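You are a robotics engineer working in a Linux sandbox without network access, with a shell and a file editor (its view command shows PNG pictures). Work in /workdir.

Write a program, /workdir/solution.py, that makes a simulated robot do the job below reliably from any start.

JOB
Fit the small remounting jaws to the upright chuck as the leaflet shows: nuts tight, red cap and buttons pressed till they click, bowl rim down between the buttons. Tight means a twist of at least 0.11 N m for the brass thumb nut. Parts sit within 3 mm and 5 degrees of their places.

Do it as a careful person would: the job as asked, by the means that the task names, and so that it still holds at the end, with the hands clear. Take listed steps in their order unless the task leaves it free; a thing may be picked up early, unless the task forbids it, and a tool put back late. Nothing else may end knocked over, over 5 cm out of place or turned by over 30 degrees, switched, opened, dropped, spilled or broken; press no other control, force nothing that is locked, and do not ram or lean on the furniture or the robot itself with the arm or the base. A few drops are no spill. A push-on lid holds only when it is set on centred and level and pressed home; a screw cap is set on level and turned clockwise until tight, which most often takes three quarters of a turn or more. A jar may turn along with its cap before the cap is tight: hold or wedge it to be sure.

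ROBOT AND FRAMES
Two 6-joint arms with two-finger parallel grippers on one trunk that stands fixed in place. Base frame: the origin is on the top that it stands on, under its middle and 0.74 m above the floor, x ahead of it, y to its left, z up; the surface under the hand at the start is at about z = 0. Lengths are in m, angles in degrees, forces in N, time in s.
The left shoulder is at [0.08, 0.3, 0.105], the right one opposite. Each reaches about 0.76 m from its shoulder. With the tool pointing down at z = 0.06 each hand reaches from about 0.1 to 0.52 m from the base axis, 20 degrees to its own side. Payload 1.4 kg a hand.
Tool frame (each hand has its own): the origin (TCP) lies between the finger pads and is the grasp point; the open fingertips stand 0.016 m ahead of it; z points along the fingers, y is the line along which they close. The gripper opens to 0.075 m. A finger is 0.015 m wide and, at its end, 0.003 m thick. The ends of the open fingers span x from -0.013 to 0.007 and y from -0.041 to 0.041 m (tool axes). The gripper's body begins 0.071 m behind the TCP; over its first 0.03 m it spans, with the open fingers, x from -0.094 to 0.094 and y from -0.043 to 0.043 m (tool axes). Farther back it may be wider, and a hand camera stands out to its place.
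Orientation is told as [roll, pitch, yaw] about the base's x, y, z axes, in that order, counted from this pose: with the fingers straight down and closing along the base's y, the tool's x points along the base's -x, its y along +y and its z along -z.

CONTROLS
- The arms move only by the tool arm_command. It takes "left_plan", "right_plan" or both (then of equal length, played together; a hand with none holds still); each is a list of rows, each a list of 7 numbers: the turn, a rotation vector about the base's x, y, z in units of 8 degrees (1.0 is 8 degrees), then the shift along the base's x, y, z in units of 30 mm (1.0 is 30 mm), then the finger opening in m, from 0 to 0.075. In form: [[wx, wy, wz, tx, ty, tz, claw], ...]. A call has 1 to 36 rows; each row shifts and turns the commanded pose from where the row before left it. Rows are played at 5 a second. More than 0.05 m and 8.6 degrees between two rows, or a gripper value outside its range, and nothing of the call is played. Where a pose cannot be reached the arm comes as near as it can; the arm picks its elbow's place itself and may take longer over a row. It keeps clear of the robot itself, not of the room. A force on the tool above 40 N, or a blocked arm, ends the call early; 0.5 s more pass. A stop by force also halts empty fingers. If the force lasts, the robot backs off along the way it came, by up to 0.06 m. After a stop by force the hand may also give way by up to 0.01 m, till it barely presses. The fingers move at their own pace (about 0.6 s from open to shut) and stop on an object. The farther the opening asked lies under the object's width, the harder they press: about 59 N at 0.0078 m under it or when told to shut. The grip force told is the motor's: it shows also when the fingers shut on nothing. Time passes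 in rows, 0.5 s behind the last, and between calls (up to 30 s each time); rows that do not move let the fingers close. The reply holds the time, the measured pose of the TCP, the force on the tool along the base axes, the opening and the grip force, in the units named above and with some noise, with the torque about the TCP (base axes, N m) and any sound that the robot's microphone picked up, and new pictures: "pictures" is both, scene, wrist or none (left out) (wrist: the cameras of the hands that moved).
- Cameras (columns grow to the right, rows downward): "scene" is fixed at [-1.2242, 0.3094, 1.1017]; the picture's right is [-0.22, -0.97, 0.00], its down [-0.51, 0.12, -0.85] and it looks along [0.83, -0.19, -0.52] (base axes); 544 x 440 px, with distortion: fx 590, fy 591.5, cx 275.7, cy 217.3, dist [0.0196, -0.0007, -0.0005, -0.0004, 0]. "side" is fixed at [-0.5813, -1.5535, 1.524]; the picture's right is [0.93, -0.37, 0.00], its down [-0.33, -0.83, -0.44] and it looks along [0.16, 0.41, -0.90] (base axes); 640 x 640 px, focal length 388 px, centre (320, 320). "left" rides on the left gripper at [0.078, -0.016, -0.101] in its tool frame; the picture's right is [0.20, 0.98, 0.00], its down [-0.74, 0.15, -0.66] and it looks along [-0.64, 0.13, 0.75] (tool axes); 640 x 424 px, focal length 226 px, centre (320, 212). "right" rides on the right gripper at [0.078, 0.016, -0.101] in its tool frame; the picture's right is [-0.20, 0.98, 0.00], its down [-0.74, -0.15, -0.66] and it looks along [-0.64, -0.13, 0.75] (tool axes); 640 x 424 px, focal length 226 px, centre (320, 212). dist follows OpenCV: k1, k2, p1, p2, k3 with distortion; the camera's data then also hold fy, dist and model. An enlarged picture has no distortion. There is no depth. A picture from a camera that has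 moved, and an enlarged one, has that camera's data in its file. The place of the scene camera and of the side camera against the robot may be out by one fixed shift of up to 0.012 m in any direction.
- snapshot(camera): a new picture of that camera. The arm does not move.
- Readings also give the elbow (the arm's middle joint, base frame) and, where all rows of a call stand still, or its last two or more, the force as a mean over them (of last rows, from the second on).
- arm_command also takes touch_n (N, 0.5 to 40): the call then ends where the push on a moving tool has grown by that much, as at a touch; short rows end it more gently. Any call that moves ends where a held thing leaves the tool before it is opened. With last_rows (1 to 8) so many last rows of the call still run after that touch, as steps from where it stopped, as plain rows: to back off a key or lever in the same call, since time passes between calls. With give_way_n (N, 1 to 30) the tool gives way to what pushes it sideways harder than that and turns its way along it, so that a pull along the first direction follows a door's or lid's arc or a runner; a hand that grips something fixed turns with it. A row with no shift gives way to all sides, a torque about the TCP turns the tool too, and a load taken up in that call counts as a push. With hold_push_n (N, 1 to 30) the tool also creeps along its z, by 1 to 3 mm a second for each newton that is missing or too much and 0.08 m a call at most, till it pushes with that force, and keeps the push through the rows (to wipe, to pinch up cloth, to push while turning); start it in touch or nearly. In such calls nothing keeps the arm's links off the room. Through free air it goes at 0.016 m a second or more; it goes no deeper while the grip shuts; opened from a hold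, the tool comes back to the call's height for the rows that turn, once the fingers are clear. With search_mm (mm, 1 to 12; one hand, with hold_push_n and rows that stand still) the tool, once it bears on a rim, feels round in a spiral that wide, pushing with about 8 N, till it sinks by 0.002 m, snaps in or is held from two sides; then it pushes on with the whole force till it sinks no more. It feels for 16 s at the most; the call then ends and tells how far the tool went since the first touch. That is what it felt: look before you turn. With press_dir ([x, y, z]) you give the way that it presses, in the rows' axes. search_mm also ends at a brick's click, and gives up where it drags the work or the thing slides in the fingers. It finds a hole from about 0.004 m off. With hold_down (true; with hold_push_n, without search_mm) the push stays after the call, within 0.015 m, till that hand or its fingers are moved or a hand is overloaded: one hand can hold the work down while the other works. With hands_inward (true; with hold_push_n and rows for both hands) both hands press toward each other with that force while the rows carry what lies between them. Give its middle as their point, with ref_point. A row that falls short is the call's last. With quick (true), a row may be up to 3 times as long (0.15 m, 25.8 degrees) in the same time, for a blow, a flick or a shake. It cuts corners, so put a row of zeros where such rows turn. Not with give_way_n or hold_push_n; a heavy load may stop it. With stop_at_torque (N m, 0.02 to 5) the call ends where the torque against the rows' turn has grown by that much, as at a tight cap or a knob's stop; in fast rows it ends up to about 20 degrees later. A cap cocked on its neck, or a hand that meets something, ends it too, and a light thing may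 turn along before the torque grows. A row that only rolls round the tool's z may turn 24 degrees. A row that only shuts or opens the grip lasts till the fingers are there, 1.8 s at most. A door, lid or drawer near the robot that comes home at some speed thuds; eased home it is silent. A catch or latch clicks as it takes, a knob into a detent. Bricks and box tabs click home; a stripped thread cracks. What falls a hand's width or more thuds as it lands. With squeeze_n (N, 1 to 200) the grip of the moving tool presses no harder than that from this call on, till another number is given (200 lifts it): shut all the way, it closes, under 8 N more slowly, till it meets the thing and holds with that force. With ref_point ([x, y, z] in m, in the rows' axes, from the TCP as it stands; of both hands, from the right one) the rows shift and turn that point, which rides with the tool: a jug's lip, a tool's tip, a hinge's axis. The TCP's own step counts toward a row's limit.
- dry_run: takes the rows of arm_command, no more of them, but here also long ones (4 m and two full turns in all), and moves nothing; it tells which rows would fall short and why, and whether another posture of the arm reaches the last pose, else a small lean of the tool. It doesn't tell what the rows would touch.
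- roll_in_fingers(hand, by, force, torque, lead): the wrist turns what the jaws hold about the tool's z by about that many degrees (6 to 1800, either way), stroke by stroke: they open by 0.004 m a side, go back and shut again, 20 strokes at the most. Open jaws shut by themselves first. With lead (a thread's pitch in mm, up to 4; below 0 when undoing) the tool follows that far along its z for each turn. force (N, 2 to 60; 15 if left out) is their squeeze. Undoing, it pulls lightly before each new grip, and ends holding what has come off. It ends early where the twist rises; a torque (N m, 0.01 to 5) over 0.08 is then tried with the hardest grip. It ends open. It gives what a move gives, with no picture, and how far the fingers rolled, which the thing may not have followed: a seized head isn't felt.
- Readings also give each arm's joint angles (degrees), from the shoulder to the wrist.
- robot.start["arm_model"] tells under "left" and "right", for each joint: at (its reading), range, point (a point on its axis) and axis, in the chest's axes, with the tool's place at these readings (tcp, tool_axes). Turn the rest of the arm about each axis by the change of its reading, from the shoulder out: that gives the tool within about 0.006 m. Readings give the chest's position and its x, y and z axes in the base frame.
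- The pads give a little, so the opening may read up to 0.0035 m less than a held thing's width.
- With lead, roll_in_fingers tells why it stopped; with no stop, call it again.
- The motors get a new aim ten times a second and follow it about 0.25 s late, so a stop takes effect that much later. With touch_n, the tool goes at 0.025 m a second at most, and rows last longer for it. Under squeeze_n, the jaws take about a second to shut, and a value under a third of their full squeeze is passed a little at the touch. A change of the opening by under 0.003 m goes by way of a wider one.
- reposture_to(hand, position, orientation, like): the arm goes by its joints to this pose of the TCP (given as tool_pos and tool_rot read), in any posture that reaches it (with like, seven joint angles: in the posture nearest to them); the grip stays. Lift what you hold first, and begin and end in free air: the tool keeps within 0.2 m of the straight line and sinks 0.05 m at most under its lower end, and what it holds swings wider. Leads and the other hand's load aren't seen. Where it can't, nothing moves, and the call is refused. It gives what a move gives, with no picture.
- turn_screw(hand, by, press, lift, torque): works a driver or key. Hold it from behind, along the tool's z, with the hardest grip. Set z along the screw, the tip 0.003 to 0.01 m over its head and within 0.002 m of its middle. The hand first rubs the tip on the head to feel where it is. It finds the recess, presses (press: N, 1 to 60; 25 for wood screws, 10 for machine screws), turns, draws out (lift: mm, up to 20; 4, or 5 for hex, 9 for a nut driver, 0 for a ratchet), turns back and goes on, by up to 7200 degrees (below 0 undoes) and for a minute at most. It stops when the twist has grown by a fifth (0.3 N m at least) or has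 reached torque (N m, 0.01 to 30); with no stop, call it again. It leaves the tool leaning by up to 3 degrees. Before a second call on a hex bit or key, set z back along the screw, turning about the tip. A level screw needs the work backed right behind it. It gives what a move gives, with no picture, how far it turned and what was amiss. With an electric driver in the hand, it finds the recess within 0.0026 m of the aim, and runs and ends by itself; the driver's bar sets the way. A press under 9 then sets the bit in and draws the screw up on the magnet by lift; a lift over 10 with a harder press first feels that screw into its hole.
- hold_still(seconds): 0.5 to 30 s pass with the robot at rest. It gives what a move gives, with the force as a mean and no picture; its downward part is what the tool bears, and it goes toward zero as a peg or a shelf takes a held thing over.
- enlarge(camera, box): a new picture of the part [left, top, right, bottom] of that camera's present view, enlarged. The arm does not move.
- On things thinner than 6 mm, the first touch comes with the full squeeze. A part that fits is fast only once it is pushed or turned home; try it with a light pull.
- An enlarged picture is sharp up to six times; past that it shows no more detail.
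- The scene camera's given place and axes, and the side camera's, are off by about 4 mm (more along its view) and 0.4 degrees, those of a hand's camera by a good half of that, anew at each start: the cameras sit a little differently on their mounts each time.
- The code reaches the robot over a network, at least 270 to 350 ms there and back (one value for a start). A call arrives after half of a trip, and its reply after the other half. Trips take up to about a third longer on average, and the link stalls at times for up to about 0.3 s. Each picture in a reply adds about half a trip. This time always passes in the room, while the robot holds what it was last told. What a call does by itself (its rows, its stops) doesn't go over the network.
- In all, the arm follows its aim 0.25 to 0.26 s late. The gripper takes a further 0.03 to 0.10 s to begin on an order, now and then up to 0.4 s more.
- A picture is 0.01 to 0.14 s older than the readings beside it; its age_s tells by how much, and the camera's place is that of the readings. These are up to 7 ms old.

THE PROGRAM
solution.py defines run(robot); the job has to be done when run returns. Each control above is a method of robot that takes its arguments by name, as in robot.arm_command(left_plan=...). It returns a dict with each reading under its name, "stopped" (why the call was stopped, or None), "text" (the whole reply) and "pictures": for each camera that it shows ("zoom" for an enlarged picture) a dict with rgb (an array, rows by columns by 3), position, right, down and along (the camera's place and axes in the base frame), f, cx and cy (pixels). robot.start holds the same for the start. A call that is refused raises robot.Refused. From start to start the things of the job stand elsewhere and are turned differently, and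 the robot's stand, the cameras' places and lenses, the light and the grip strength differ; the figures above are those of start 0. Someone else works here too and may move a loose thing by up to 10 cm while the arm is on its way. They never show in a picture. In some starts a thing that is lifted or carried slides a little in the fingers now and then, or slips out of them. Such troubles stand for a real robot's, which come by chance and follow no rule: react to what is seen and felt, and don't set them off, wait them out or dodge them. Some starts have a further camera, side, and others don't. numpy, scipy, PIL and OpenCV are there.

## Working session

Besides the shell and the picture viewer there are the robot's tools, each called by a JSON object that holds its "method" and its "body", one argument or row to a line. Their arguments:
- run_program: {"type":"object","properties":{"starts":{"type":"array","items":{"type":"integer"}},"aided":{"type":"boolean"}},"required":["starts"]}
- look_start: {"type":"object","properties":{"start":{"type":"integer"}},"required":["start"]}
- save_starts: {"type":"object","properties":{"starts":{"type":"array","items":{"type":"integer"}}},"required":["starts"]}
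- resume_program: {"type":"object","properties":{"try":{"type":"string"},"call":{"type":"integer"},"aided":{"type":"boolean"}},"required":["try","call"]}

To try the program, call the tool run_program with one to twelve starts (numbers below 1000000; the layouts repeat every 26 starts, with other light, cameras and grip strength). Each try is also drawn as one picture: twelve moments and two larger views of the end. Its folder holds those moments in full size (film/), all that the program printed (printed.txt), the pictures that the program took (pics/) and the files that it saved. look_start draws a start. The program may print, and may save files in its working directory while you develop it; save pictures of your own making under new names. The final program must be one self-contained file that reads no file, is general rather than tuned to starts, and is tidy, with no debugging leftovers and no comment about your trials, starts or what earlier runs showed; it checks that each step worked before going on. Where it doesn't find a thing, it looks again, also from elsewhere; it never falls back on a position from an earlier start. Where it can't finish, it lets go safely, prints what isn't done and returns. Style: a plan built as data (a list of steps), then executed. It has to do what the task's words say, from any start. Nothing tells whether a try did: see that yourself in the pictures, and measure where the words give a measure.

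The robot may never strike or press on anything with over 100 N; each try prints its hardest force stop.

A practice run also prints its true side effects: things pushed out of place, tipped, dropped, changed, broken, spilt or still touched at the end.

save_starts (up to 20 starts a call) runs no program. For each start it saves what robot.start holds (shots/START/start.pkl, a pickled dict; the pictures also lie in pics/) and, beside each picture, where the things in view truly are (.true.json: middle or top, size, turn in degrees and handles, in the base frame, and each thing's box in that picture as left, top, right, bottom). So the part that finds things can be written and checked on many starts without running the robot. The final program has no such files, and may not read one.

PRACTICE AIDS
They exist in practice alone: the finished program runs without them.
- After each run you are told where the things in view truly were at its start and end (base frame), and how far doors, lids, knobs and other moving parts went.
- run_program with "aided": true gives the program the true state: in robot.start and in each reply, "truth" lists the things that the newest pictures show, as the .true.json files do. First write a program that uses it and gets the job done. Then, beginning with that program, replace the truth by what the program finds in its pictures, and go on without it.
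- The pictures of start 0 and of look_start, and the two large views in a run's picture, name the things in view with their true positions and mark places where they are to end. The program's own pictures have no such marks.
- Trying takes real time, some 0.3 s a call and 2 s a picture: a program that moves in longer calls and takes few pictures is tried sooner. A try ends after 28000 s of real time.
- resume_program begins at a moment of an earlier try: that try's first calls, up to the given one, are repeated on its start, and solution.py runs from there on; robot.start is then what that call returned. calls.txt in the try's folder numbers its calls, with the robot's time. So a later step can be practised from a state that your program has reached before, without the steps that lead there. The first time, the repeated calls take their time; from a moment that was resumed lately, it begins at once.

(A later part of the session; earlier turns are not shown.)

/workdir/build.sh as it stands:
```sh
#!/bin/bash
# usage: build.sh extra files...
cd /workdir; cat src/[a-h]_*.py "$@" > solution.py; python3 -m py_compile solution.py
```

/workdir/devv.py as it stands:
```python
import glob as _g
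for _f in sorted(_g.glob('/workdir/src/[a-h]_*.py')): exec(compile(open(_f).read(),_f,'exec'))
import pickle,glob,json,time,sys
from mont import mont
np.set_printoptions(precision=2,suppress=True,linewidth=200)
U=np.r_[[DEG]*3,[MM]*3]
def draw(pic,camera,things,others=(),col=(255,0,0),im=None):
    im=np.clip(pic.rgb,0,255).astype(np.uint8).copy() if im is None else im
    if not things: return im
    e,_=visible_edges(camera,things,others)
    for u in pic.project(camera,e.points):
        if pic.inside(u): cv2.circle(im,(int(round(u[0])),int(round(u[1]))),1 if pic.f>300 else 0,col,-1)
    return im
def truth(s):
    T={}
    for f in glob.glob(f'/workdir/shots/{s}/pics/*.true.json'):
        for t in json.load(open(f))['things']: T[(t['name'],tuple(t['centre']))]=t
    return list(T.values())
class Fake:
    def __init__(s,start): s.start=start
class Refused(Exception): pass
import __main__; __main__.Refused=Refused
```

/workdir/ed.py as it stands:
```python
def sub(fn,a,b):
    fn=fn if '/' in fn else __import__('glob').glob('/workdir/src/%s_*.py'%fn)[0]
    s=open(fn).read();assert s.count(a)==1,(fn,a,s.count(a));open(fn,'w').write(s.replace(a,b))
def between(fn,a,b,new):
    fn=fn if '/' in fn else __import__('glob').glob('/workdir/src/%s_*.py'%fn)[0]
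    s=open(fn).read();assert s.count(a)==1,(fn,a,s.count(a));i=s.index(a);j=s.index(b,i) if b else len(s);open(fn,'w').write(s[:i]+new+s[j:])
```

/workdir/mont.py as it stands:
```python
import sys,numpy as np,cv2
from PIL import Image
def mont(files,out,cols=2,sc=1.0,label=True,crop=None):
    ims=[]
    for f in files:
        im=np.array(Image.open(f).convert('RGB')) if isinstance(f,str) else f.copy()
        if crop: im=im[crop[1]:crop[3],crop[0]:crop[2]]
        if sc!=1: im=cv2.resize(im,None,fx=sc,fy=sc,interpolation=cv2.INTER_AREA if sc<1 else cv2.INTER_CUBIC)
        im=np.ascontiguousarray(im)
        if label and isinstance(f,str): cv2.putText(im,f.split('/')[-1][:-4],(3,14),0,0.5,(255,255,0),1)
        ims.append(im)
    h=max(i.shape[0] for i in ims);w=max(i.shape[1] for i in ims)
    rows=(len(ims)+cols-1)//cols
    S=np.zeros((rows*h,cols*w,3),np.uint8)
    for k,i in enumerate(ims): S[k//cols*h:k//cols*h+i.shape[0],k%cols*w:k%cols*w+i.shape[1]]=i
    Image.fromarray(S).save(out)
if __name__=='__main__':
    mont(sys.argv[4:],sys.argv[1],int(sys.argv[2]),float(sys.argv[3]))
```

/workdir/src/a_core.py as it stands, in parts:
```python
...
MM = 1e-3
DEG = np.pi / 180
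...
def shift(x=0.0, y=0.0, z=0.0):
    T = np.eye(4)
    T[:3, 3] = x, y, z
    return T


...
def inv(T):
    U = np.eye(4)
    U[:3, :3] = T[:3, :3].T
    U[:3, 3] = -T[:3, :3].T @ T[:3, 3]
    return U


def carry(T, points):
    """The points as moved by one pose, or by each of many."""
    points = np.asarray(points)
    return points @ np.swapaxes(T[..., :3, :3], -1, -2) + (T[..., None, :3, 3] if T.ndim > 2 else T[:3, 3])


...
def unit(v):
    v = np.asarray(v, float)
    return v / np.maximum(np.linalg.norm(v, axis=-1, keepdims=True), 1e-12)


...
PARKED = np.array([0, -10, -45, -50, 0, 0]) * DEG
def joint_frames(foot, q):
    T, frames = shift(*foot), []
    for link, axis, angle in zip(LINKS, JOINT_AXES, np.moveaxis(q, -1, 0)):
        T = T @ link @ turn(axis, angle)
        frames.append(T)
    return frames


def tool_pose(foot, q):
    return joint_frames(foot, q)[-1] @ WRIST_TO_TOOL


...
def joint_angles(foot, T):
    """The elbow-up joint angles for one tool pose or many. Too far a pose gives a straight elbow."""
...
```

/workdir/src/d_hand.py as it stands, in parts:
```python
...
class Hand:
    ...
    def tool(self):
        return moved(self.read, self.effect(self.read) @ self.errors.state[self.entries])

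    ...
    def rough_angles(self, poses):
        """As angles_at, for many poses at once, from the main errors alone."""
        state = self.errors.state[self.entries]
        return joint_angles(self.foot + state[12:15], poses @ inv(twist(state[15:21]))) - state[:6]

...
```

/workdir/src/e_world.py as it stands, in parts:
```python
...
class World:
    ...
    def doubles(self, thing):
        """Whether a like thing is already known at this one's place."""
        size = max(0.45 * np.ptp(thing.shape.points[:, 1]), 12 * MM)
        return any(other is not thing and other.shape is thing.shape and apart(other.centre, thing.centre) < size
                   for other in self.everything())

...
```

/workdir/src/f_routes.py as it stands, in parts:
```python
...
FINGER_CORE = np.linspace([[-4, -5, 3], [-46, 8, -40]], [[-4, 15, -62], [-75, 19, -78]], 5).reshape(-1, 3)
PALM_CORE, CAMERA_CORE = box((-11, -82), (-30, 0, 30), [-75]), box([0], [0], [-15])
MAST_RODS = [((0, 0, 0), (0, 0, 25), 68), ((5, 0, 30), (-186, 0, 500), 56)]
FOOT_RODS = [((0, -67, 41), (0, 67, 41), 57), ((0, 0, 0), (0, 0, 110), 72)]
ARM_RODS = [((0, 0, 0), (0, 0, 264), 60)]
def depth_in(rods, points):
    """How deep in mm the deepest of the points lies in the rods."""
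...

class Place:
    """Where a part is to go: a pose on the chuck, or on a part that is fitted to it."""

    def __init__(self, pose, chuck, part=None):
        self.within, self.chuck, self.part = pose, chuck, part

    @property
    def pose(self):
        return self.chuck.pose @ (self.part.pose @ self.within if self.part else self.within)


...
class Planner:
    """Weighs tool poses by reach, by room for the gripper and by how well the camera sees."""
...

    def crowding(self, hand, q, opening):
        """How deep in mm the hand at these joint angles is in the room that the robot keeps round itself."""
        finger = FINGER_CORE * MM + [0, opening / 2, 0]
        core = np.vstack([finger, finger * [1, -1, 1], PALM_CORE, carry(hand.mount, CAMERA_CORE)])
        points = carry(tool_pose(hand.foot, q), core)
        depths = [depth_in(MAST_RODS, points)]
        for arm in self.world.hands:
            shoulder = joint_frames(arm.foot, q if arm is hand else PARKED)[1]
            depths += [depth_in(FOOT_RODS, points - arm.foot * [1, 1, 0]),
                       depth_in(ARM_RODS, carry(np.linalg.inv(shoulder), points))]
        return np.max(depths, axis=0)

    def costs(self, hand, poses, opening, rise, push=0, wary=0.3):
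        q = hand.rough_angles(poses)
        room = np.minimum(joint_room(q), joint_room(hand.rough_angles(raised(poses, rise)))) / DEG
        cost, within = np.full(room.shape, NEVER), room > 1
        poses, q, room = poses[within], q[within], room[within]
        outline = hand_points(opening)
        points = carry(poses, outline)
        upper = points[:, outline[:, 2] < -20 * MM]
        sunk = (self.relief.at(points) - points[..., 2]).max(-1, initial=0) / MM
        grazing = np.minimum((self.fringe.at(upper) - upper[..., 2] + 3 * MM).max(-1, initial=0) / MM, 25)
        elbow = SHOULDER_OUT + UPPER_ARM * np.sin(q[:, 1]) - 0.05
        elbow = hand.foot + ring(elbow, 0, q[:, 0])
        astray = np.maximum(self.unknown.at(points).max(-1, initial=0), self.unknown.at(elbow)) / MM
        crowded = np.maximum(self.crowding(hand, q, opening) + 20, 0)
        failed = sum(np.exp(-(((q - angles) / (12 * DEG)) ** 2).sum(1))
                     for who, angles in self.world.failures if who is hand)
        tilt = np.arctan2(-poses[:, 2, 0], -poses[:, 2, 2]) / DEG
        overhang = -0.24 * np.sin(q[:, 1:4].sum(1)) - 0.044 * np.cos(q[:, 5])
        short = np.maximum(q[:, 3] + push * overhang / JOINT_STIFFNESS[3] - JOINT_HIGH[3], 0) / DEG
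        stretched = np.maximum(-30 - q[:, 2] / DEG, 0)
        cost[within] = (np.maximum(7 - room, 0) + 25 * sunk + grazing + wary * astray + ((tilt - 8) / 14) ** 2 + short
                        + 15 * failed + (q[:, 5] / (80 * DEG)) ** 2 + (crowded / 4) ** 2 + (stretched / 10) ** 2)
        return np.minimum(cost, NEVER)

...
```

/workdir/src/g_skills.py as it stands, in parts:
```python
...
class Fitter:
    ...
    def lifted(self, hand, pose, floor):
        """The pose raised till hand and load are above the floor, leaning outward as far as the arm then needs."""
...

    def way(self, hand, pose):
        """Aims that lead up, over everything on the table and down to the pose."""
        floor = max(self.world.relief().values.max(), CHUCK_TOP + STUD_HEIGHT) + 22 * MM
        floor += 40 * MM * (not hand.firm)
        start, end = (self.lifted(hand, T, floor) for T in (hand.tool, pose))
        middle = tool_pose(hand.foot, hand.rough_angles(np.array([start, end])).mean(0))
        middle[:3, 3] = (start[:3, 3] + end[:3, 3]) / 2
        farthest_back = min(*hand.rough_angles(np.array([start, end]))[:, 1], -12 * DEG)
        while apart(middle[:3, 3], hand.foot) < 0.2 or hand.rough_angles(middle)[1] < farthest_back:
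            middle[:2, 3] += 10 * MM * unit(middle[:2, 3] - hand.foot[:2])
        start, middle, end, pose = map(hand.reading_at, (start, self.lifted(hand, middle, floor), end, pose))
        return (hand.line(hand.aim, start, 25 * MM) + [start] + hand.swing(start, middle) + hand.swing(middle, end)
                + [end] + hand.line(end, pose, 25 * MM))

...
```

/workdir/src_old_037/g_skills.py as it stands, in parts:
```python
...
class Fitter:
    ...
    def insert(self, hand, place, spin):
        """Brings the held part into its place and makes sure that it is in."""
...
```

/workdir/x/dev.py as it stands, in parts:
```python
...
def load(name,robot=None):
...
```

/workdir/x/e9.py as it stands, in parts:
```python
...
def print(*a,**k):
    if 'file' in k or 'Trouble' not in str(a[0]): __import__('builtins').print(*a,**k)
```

```bash
cd /workdir && grep -c "out of reach" runs/037_*/log.txt runs/04[24]_*/log.txt | grep -v ":0"; grep -c "can't get there" runs/037_*/log.txt runs/04[24]_*/log.txt | grep -v ":0"; cat t13.py | head -30; cat tidy.py
```

```text
runs/044_start169/log.txt:6
runs/042_start117/log.txt:25
runs/044_start127/log.txt:3
runs/044_start143/log.txt:1
runs/044_start169/log.txt:2
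from devv import *
exec(open('x/dev.py').read().split('_fit0=fit')[0].replace("open('log.txt','w')","sys.stdout"))
for s in sys.argv[1:]:
    f=load(glob.glob(f'runs/{s}/step_cap*.pkl')[0]);w=f.world
    for h in w.hands: h.firm=True;h.both=w.hands
    t0=time.time();print(s,w.chuck.pose[:2,3].round(2),end=' ')
    for step in PLAN:
        if step.action is not Fitter.fit_parts: continue
        shape,S=step.arguments;S=S(w);print(' '+shape.name[:3],end=':');n=0
        while S:
            P=Planner(w)
            try: r=P.route(shape,S,DETOUR_COSTS[n])
            except Trouble as t: print('FAIL',len(S),end=' ');break
            held=Thing(shape,inv(r.grip));T=r.thing.pose@r.grip
            tilt=np.arctan2(-T[2,0],-T[2,2])/DEG
            c1=P.costs(r.hand,T[None],min(HANDLING[shape].width+.016,.075),.012)[0]
            w.remove(r.thing);r.hand.held=held;r.hand.firm=apart(r.grip[:3,3],shape.middle)<=FIRM_OVERHANG
            place=r.place or Planner(w).seat_for(r.hand,S,DETOUR_COSTS[n])
            c2=P.putting_held(r.hand,place).min() if place else -1
            print('%s%d%s(%d,%d)'%(r.hand.name[0].upper(),round(tilt),'o%d'%(r.grip[1,3]/MM) if shape is QUARTER else '',c1,c2),end='')
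            if place: S.remove(place);w.fitted.append(Thing(shape,inv(w.chuck.pose)@place.pose));n=0
            else:
                T=Planner(w).stopover(r.hand)@held.pose;w.add(Thing(shape,T),sizes(1,1));print('*',(T[:3,3]/MM).round(),end='');n+=1
            r.hand.held=None;r.hand.firm=True
            if shape is NUT and place: h,st=P.stroke(place.pose);print('[%s%d/%d]'%(h.name[0],round(np.arctan2(-st[0,2,0],-st[0,2,2])/DEG),len(st)*7.5),end='')
            print(end=' ')
    print('%.0fs'%(time.time()-t0))
import ast,re,collections
s=open('solution.py').read();t=ast.parse(s)
names=collections.Counter(re.findall(r'[A-Za-z_]\w*',s))
for n in ast.walk(t):
    if isinstance(n,(ast.FunctionDef,ast.ClassDef)) and names[n.name]<2: print('unused def',n.name)
    if isinstance(n,ast.Name) and isinstance(n.ctx,ast.Store) and names[n.id]<2: print('unused name',n.id,n.lineno)
    if isinstance(n,ast.Attribute) and isinstance(n.ctx,ast.Store) and names[n.attr]<2: print('unused attr',n.attr,n.lineno)
    if isinstance(n,ast.alias) and names[(n.asname or n.name).split('.')[0]]<2: print('unused import',n.name)
    if isinstance(n,ast.FunctionDef):
        loads={m.id for m in ast.walk(n) if isinstance(m,ast.Name) and isinstance(m.ctx,ast.Load)}
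        for m in ast.walk(n):
            if isinstance(m,ast.Name) and isinstance(m.ctx,ast.Store) and m.id not in loads and m.id!='_': print('unused local',n.name,m.id)
        for a in n.args.args:
            if a.arg not in loads and a.arg!='self': print('unused arg',n.name,a.arg)
L=s.split('\n')
for i,l in enumerate(L):
    if len(l)>120: print('long',i+1,len(l))
    if l!=l.rstrip(): print('trailing',i+1)
    if l.startswith('# -----') and (L[i-1] or L[i-2] or not L[i-3]): print('blank lines before',i+1)
print(len(L),'lines')
```

```bash
cd /workdir && cat devv.py; ls runs/044_start169/*.pkl; cat > t41.py <<'EOF'
from devv import *
exec(open('x/dev.py').read().split('_fit0=fit')[0].replace("open('log.txt','w')","sys.stdout"))
for fn in ('044_start169/trouble0201','044_start169/trouble0204','044_start169/trouble0207'):
    f=load(f'runs/{fn}.pkl');w=f.world
    for h in w.hands: h.both=w.hands
    h=w.hands[0];P=Planner(w)
    print(fn,(h.tool[:3,3]/MM).round(),(h.q/DEG).round(),h.claw)
    aims=f.way(h,tool_pose(h.foot,PARKED))
    q=joint_angles(h.foot,np.array(aims))
    print(P.crowding(h,q,h.claw).round());print((np.array(aims)[:8,:3,3]/MM).round().tolist());print((q[:8]/DEG).round().tolist())
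EOF
./build.sh; python3 t41.py
```

```text
import glob as _g
for _f in sorted(_g.glob('/workdir/src/[a-h]_*.py')): exec(compile(open(_f).read(),_f,'exec'))
import pickle,glob,json,time,sys
from mont import mont
np.set_printoptions(precision=2,suppress=True,linewidth=200)
U=np.r_[[DEG]*3,[MM]*3]
def draw(pic,camera,things,others=(),col=(255,0,0),im=None):
    im=np.clip(pic.rgb,0,255).astype(np.uint8).copy() if im is None else im
    if not things: return im
    e,_=visible_edges(camera,things,others)
    for u in pic.project(camera,e.points):
        if pic.inside(u): cv2.circle(im,(int(round(u[0])),int(round(u[1]))),1 if pic.f>300 else 0,col,-1)
    return im
def truth(s):
    T={}
    for f in glob.glob(f'/workdir/shots/{s}/pics/*.true.json'):
        for t in json.load(open(f))['things']: T[(t['name'],tuple(t['centre']))]=t
    return list(T.values())
class Fake:
    def __init__(s,start): s.start=start
class Refused(Exception): pass
import __main__; __main__.Refused=Refused
runs/044_start169/shove0188.pkl
runs/044_start169/shove0191.pkl
runs/044_start169/shove0194.pkl
runs/044_start169/step_bowl_651.pkl
runs/044_start169/step_button_481.pkl
runs/044_start169/step_cap_12.pkl
runs/044_start169/step_nut_118.pkl
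runs/044_start169/step_quarter_34.pkl
runs/044_start169/step_tighten_241.pkl
runs/044_start169/trouble0189.pkl
runs/044_start169/trouble0192.pkl
runs/044_start169/trouble0201.pkl
runs/044_start169/trouble0204.pkl
runs/044_start169/trouble0207.pkl
runs/044_start169/trouble0210.pkl
runs/044_start169/visit0214_left.pkl
044_start169/trouble0201 [154. 249.  58.] [-56. -12.  48. -16.  12. -31.] 0.004
[ -12.   -7.   -1.    4.   10.   10.   -0.  -11.  -22.  -33.  -44.  -55.  -65.  -75.  -85.  -95. -103. -118. -134. -150. -165. -180. -195. -211. -227. -227. -227.]
[[155.0, 261.0, 81.0], [156.0, 261.0, 98.0], [156.0, 261.0, 114.0], [157.0, 261.0, 130.0], [158.0, 261.0, 146.0], [158.0, 261.0, 146.0], [160.0, 253.0, 159.0], [165.0, 246.0, 173.0]]
[[-59.0, -20.0, 47.0, -13.0, 14.0, -28.0], [-62.0, -25.0, 46.0, -10.0, 17.0, -24.0], [-66.0, -30.0, 44.0, -8.0, 21.0, -19.0], [-71.0, -34.0, 42.0, -5.0, 25.0, -13.0], [-77.0, -37.0, 40.0, -2.0, 30.0, -6.0], [-77.0, -37.0, 40.0, -2.0, 30.0, -6.0], [-70.0, -36.0, 35.0, -2.0, 26.0, -8.0], [-63.0, -35.0, 30.0, -3.0, 22.0, -10.0]]
044_start169/trouble0204 [158. 240. 129.] [-74. -35.  42.  -7.  27. -13.] 0.004
[   8.    8.   -3.  -14.  -25.  -36.  -47.  -57.  -67.  -76.  -85.  -93. -100. -115. -131. -147. -163. -179. -195. -211. -227. -227. -227.]
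[[162.0, 251.0, 145.0], [162.0, 251.0, 145.0], [165.0, 244.0, 159.0], [170.0, 238.0, 175.0], [178.0, 233.0, 192.0], [188.0, 230.0, 210.0], [199.0, 229.0, 231.0], [212.0, 231.0, 252.0]]
[[-79.0, -38.0, 41.0, -5.0, 31.0, -7.0], [-79.0, -38.0, 41.0, -5.0, 31.0, -7.0], [-72.0, -37.0, 36.0, -5.0, 27.0, -8.0], [-65.0, -35.0, 30.0, -5.0, 23.0, -10.0], [-57.0, -34.0, 25.0, -5.0, 19.0, -12.0], [-50.0, -33.0, 19.0, -5.0, 15.0, -14.0], [-43.0, -32.0, 14.0, -5.0, 11.0, -15.0], [-36.0, -30.0, 8.0, -5.0, 7.0, -17.0]]
044_start169/trouble0207 [158. 240. 133.] [-74. -36.  42.  -7.  27. -12.] 0.004
[  11.   11.   -1.  -12.  -24.  -35.  -46.  -57.  -67.  -76.  -85.  -93. -101. -116. -132. -149. -164. -180. -195. -211. -227. -227. -227.]
[[163.0, 251.0, 145.0], [163.0, 251.0, 145.0], [165.0, 245.0, 159.0], [169.0, 239.0, 174.0], [177.0, 234.0, 191.0], [187.0, 230.0, 210.0], [198.0, 229.0, 230.0], [211.0, 231.0, 251.0]]
[[-80.0, -39.0, 42.0, -5.0, 32.0, -6.0], [-80.0, -39.0, 42.0, -5.0, 32.0, -6.0], [-72.0, -38.0, 36.0, -5.0, 28.0, -7.0], [-65.0, -37.0, 31.0, -5.0, 24.0, -9.0], [-58.0, -35.0, 25.0, -6.0, 20.0, -11.0], [-50.0, -34.0, 20.0, -6.0, 15.0, -13.0], [-43.0, -33.0, 14.0, -6.0, 11.0, -14.0], [-36.0, -31.0, 9.0, -6.0, 7.0, -16.0]]
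```

```bash
cd /workdir && cat > /tmp/p3.py <<'EOF'
import sys; sys.path.insert(0,'/workdir')
from ed import *
between('f','    def crowding(self, hand, q, opening):','    def costs(self','')
sub('f','''class Place:''','''def crowding(hand, q, opening):
    """How deep in mm the hand at these joint angles is in the room that the robot keeps round itself."""
    finger = FINGER_CORE * MM + [0, opening / 2, 0]
    core = np.vstack([finger, finger * [1, -1, 1], PALM_CORE, carry(hand.mount, CAMERA_CORE)])
    points = carry(tool_pose(hand.foot, q), core)
    depths = [depth_in(MAST_RODS, points)]
    for arm in hand.both:
        shoulder = joint_frames(arm.foot, q if arm is hand else PARKED)[1]
        depths += [depth_in(FOOT_RODS, points - arm.foot * [1, 1, 0]),
                   depth_in(ARM_RODS, carry(np.linalg.inv(shoulder), points))]
    return np.max(depths, axis=0)


class Place:''')
sub('f','self.crowding(hand, q, opening)','crowding(hand, q, opening)')
sub('g','''    def way(self, hand, pose):''','''    def aloft(self, hand, pose, floor):
        """As lifted, and farther out if the hand would else meet the robot itself."""
        outward = unit((pose[:3, 3] - hand.foot) * [1, 1, 0])
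        options = np.array([self.lifted(hand, shift(*outward * out * MM) @ pose, floor) for out in (0, 15, 30, 45)])
        return options[np.maximum(crowding(hand, hand.rough_angles(options), hand.claw), -5).argmin()]

    def way(self, hand, pose):''')
sub('g','start, end = (self.lifted(hand, T, floor) for T in (hand.tool, pose))','start, end = (self.aloft(hand, T, floor) for T in (hand.tool, pose))')
sub('e','[:, 1]), 12 * MM)\n        return any(','[:, 1]), 15 * MM)\n        return any(')
EOF
python3 /tmp/p3.py; sed -i 's/P.crowding(/crowding(/' t41.py; ./build.sh; python3 tidy.py; python3 t41.py | cut -c1-220; python3 t13.py 044_start169 044_start127 | cut -c1-900
```

```text
1927 lines
044_start169/trouble0201 [154. 249.  58.] [-56. -12.  48. -16.  12. -31.] 0.004
[ -19.  -22.  -25.  -29.  -29.  -37.  -46.  -54.  -63.  -71.  -78.  -85.  -91.  -96. -100. -115. -130. -147. -163. -179. -195. -211. -227. -227. -227.]
[[161.0, 258.0, 86.0], [168.0, 254.0, 106.0], [175.0, 251.0, 126.0], [182.0, 247.0, 146.0], [182.0, 247.0, 146.0], [191.0, 240.0, 163.0], [202.0, 234.0, 181.0], [214.0, 231.0, 201.0]]
[[-57.0, -18.0, 45.0, -13.0, 14.0, -29.0], [-58.0, -22.0, 42.0, -10.0, 17.0, -27.0], [-60.0, -25.0, 39.0, -8.0, 20.0, -26.0], [-61.0, -28.0, 35.0, -7.0, 23.0, -24.0], [-61.0, -28.0, 35.0, -7.0, 23.0, -24.0], [-56.0, -27.
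044_start169/trouble0204 [158. 240. 129.] [-74. -35.  42.  -7.  27. -13.] 0.004
[ -15.  -15.  -25.  -35.  -45.  -55.  -65.  -74.  -83.  -91.  -98. -103. -118. -134. -150. -165. -181. -196. -212. -227. -227. -227.]
[[174.0, 244.0, 145.0], [174.0, 244.0, 145.0], [181.0, 236.0, 162.0], [190.0, 230.0, 180.0], [201.0, 227.0, 200.0], [213.0, 226.0, 221.0], [226.0, 228.0, 244.0], [239.0, 233.0, 269.0]]
[[-69.0, -33.0, 38.0, -8.0, 27.0, -18.0], [-69.0, -33.0, 38.0, -8.0, 27.0, -18.0], [-63.0, -32.0, 32.0, -8.0, 23.0, -18.0], [-56.0, -31.0, 27.0, -8.0, 20.0, -19.0], [-50.0, -30.0, 21.0, -8.0, 16.0, -20.0], [-43.0, -29.0,
044_start169/trouble0207 [158. 240. 133.] [-74. -36.  42.  -7.  27. -12.] 0.004
[ -13.  -13.  -23.  -33.  -44.  -54.  -64.  -74.  -83.  -92.  -99. -105. -120. -136. -152. -167. -182. -197. -212. -227. -227. -227.]
[[174.0, 244.0, 145.0], [174.0, 244.0, 145.0], [181.0, 236.0, 161.0], [190.0, 231.0, 180.0], [201.0, 227.0, 200.0], [213.0, 227.0, 221.0], [226.0, 229.0, 244.0], [238.0, 233.0, 268.0]]
[[-69.0, -34.0, 39.0, -8.0, 27.0, -17.0], [-69.0, -34.0, 39.0, -8.0, 27.0, -17.0], [-63.0, -33.0, 33.0, -8.0, 23.0, -18.0], [-56.0, -32.0, 27.0, -8.0, 20.0, -18.0], [-50.0, -31.0, 22.0, -8.0, 16.0, -19.0], [-43.0, -30.0,
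044_start169 [ 0.25 -0.07]  cap:R5(0,0)  qua:L20o-20(1,1) R5o-2(0,0) R-5o1(2,0) L5o2(0,0)  nut:R20(0,1)[r5/240] L12(0,0)[r5/240] L5(14,0)[r5/232] L20(70,1)[r5/240]  but:R12(0,0) L12(0,0) L12(0,0) L20(0,0) L5(0,0) L20(0,0) L5(0,0) L5(0,0)  bow:L20(0,0) 5s
044_start127 [0.34 0.04]  cap:L5(0,0)  qua:L5o2(0,0) L5o-2(0,0) R5o-2(1,0) L20o26(1,0)  nut:L12(0,0)[l5/232] L5(0,0)[l5/232] L5(0,0)[l5/232] L12(0,0)[r5/232]  but:L12(0,0) L12(0,0) L5(0,0) L5(0,0) L5(0,0) L5(0,0) L12(0,1) L12(0,0)  bow:L20(2,0) 5s
```

```bash
cd /workdir && cp -r src src_old_052 && ./build.sh x/dev.py && grep -A400 "TIGHTEN" runs/044_start124/log.txt | grep -v "steer\|look" | head -32 | cut -c1-210; cat > t42.py <<'EOF'
import glob,re,sys,numpy as np
M=[];Z=[];N=[]
for fn in sorted(f for a in sys.argv[1:] for f in glob.glob(f'runs/{a}_*/log.txt')):
    on=False
    for l in open(fn):
        if 'TIGHTEN' in l: on=True;n=0
        if on and ' follow ' in l: m=float(l.split(' M ')[1].split()[0]);n+=1
        if on and 'confirm nut' in l:
            on=False;M.append(m);N.append(n);Z.append(float(l.split('[')[1].split(']')[0].split()[2]))
print(len(M),'M',np.percentile(M,[0,5,25,50,75,95,100]),'z',np.percentile(Z,[0,5,50,95,100]),'strokes',np.bincount(N))
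EOF
python3 t42.py 042 044
```

```text
 505.1 #256 TIGHTEN right 240.0 tilt 5
 523.0 #262   follow 11 1 off [ 0.84 -0.09 -0.05 -1.15] M 0.04 op 0.0204 sq 50.2
 537.9 #269   follow 11 1 off [ 1.03  0.22  0.24 -0.29] M 0.04 op 0.0204 sq 49.7
 550.3 #274   follow 11 1 off [ 0.72  0.2   0.05 -1.15] M 0.07 op 0.0209 sq 50.7
 563.1 #279   follow 11 1 off [ 1.02  0.02  0.72 -1.11] M 0.05 op 0.0205 sq 50.6
 575.5 #284   follow 11 1 off [ 1.04  0.5  -0.46 -1.15] M 0.03 op 0.0204 sq 49.9
 588.0 #289   follow 11 1 off [ 1.04  0.5   0.83 -0.76] M 0.02 op 0.0208 sq 49.9
 599.4 #294   follow 11 1 off [ 1.02  0.3   0.03 -1.66] M 0.02 op 0.0207 sq 50.1
 611.9 #299   follow 11 1 off [ 0.93  0.5   0.61 -0.54] M 0.03 op 0.0205 sq 50.7
 624.4 #304    << ['stopped in row 12 (right hand): the torque grew by the amount asked; the commanded pose is now the measured one']
 624.4 #304   follow 11 1 off [ 1.64  0.   -0.26 -0.37] M 0.03 op 0.0207 sq 50.2
 637.4 #312    << ['stopped in row 3 (right hand): the torque grew by the amount asked; the commanded pose is now the measured one']
 637.4 #312   follow 5 1 off [25.2   1.59 -1.02  0.57] M -0.08 op 0.0208 sq 49.8
 642.3 #316   measure nut True q0.98 n92 [-0.   -0.03  0.15  0.59 -1.06  0.7 ]
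 642.3 #316   confirm nut True [  0.3 -46.6  12.7] lean 0.0
 642.3 #316 TIGHTEN right 232.5 tilt 5
 657.2 #323   follow 10 1 off [ 0.88  0.13  0.19 -1.7 ] M 0.05 op 0.0208 sq 50.1
 669.4 #328   follow 10 1 off [ 0.92  0.11  0.9  -0.01] M -0.03 op 0.0208 sq 50.1
 681.7 #333   follow 10 1 off [ 0.58  0.61  0.01 -0.39] M 0.08 op 0.0209 sq 50.3
 693.2 #338   follow 10 1 off [ 0.7   0.22  0.98 -0.02] M 0.05 op 0.0207 sq 50.1
 704.8 #343   follow 10 1 off [ 0.69  0.69 -0.69 -0.64] M 0.04 op 0.0206 sq 50.1
 716.6 #348   follow 10 1 off [ 1.01  0.61  0.48 -0.27] M 0.04 op 0.0203 sq 50.0
 729.0 #353   follow 10 1 off [ 0.7   0.3  -0.03 -0.82] M 0.03 op 0.0207 sq 49.6
 741.0 #358   follow 10 1 off [ 0.81  0.12  1.42 -0.54] M 0.05 op 0.0202 sq 50.4
 753.2 #363   follow 10 1 off [ 0.51  0.49 -0.04  0.  ] M 0.06 op 0.0208 sq 50.4
 763.3 #368    << ['stopped in row 4 (right hand): the torque grew by the amount asked; the commanded pose is now the measured one']
 763.3 #368   follow 10 1 off [153.22   0.13  -4.15  -0.35] M -0.01 op 0.0206 sq 49.8
 772.5 #374    << ['stopped in row 3 (right hand): the torque grew by the amount asked; the commanded pose is now the measured one']
 772.5 #374   follow 5 1 off [32.2   3.59 -2.19 -0.61] M -0.08 op 0.0208 sq 49.9
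 777.2 #378   measure nut True q0.96 n90 [-0.06  0.38 -0.09  0.37 -0.89  0.58]
 777.2 #378   confirm nut True [-45.9  -0.6  12.6] lean 0.4
 777.2 #378 TIGHTEN right 232.5 tilt 5
92 M [-0.15   -0.1045 -0.08   -0.06   -0.04   -0.0055  0.    ] z [12.    12.3   12.85  13.345 13.5  ] strokes [ 0  0  0  0  0  0  0  0  0  0 22 66  1  1  2]
```

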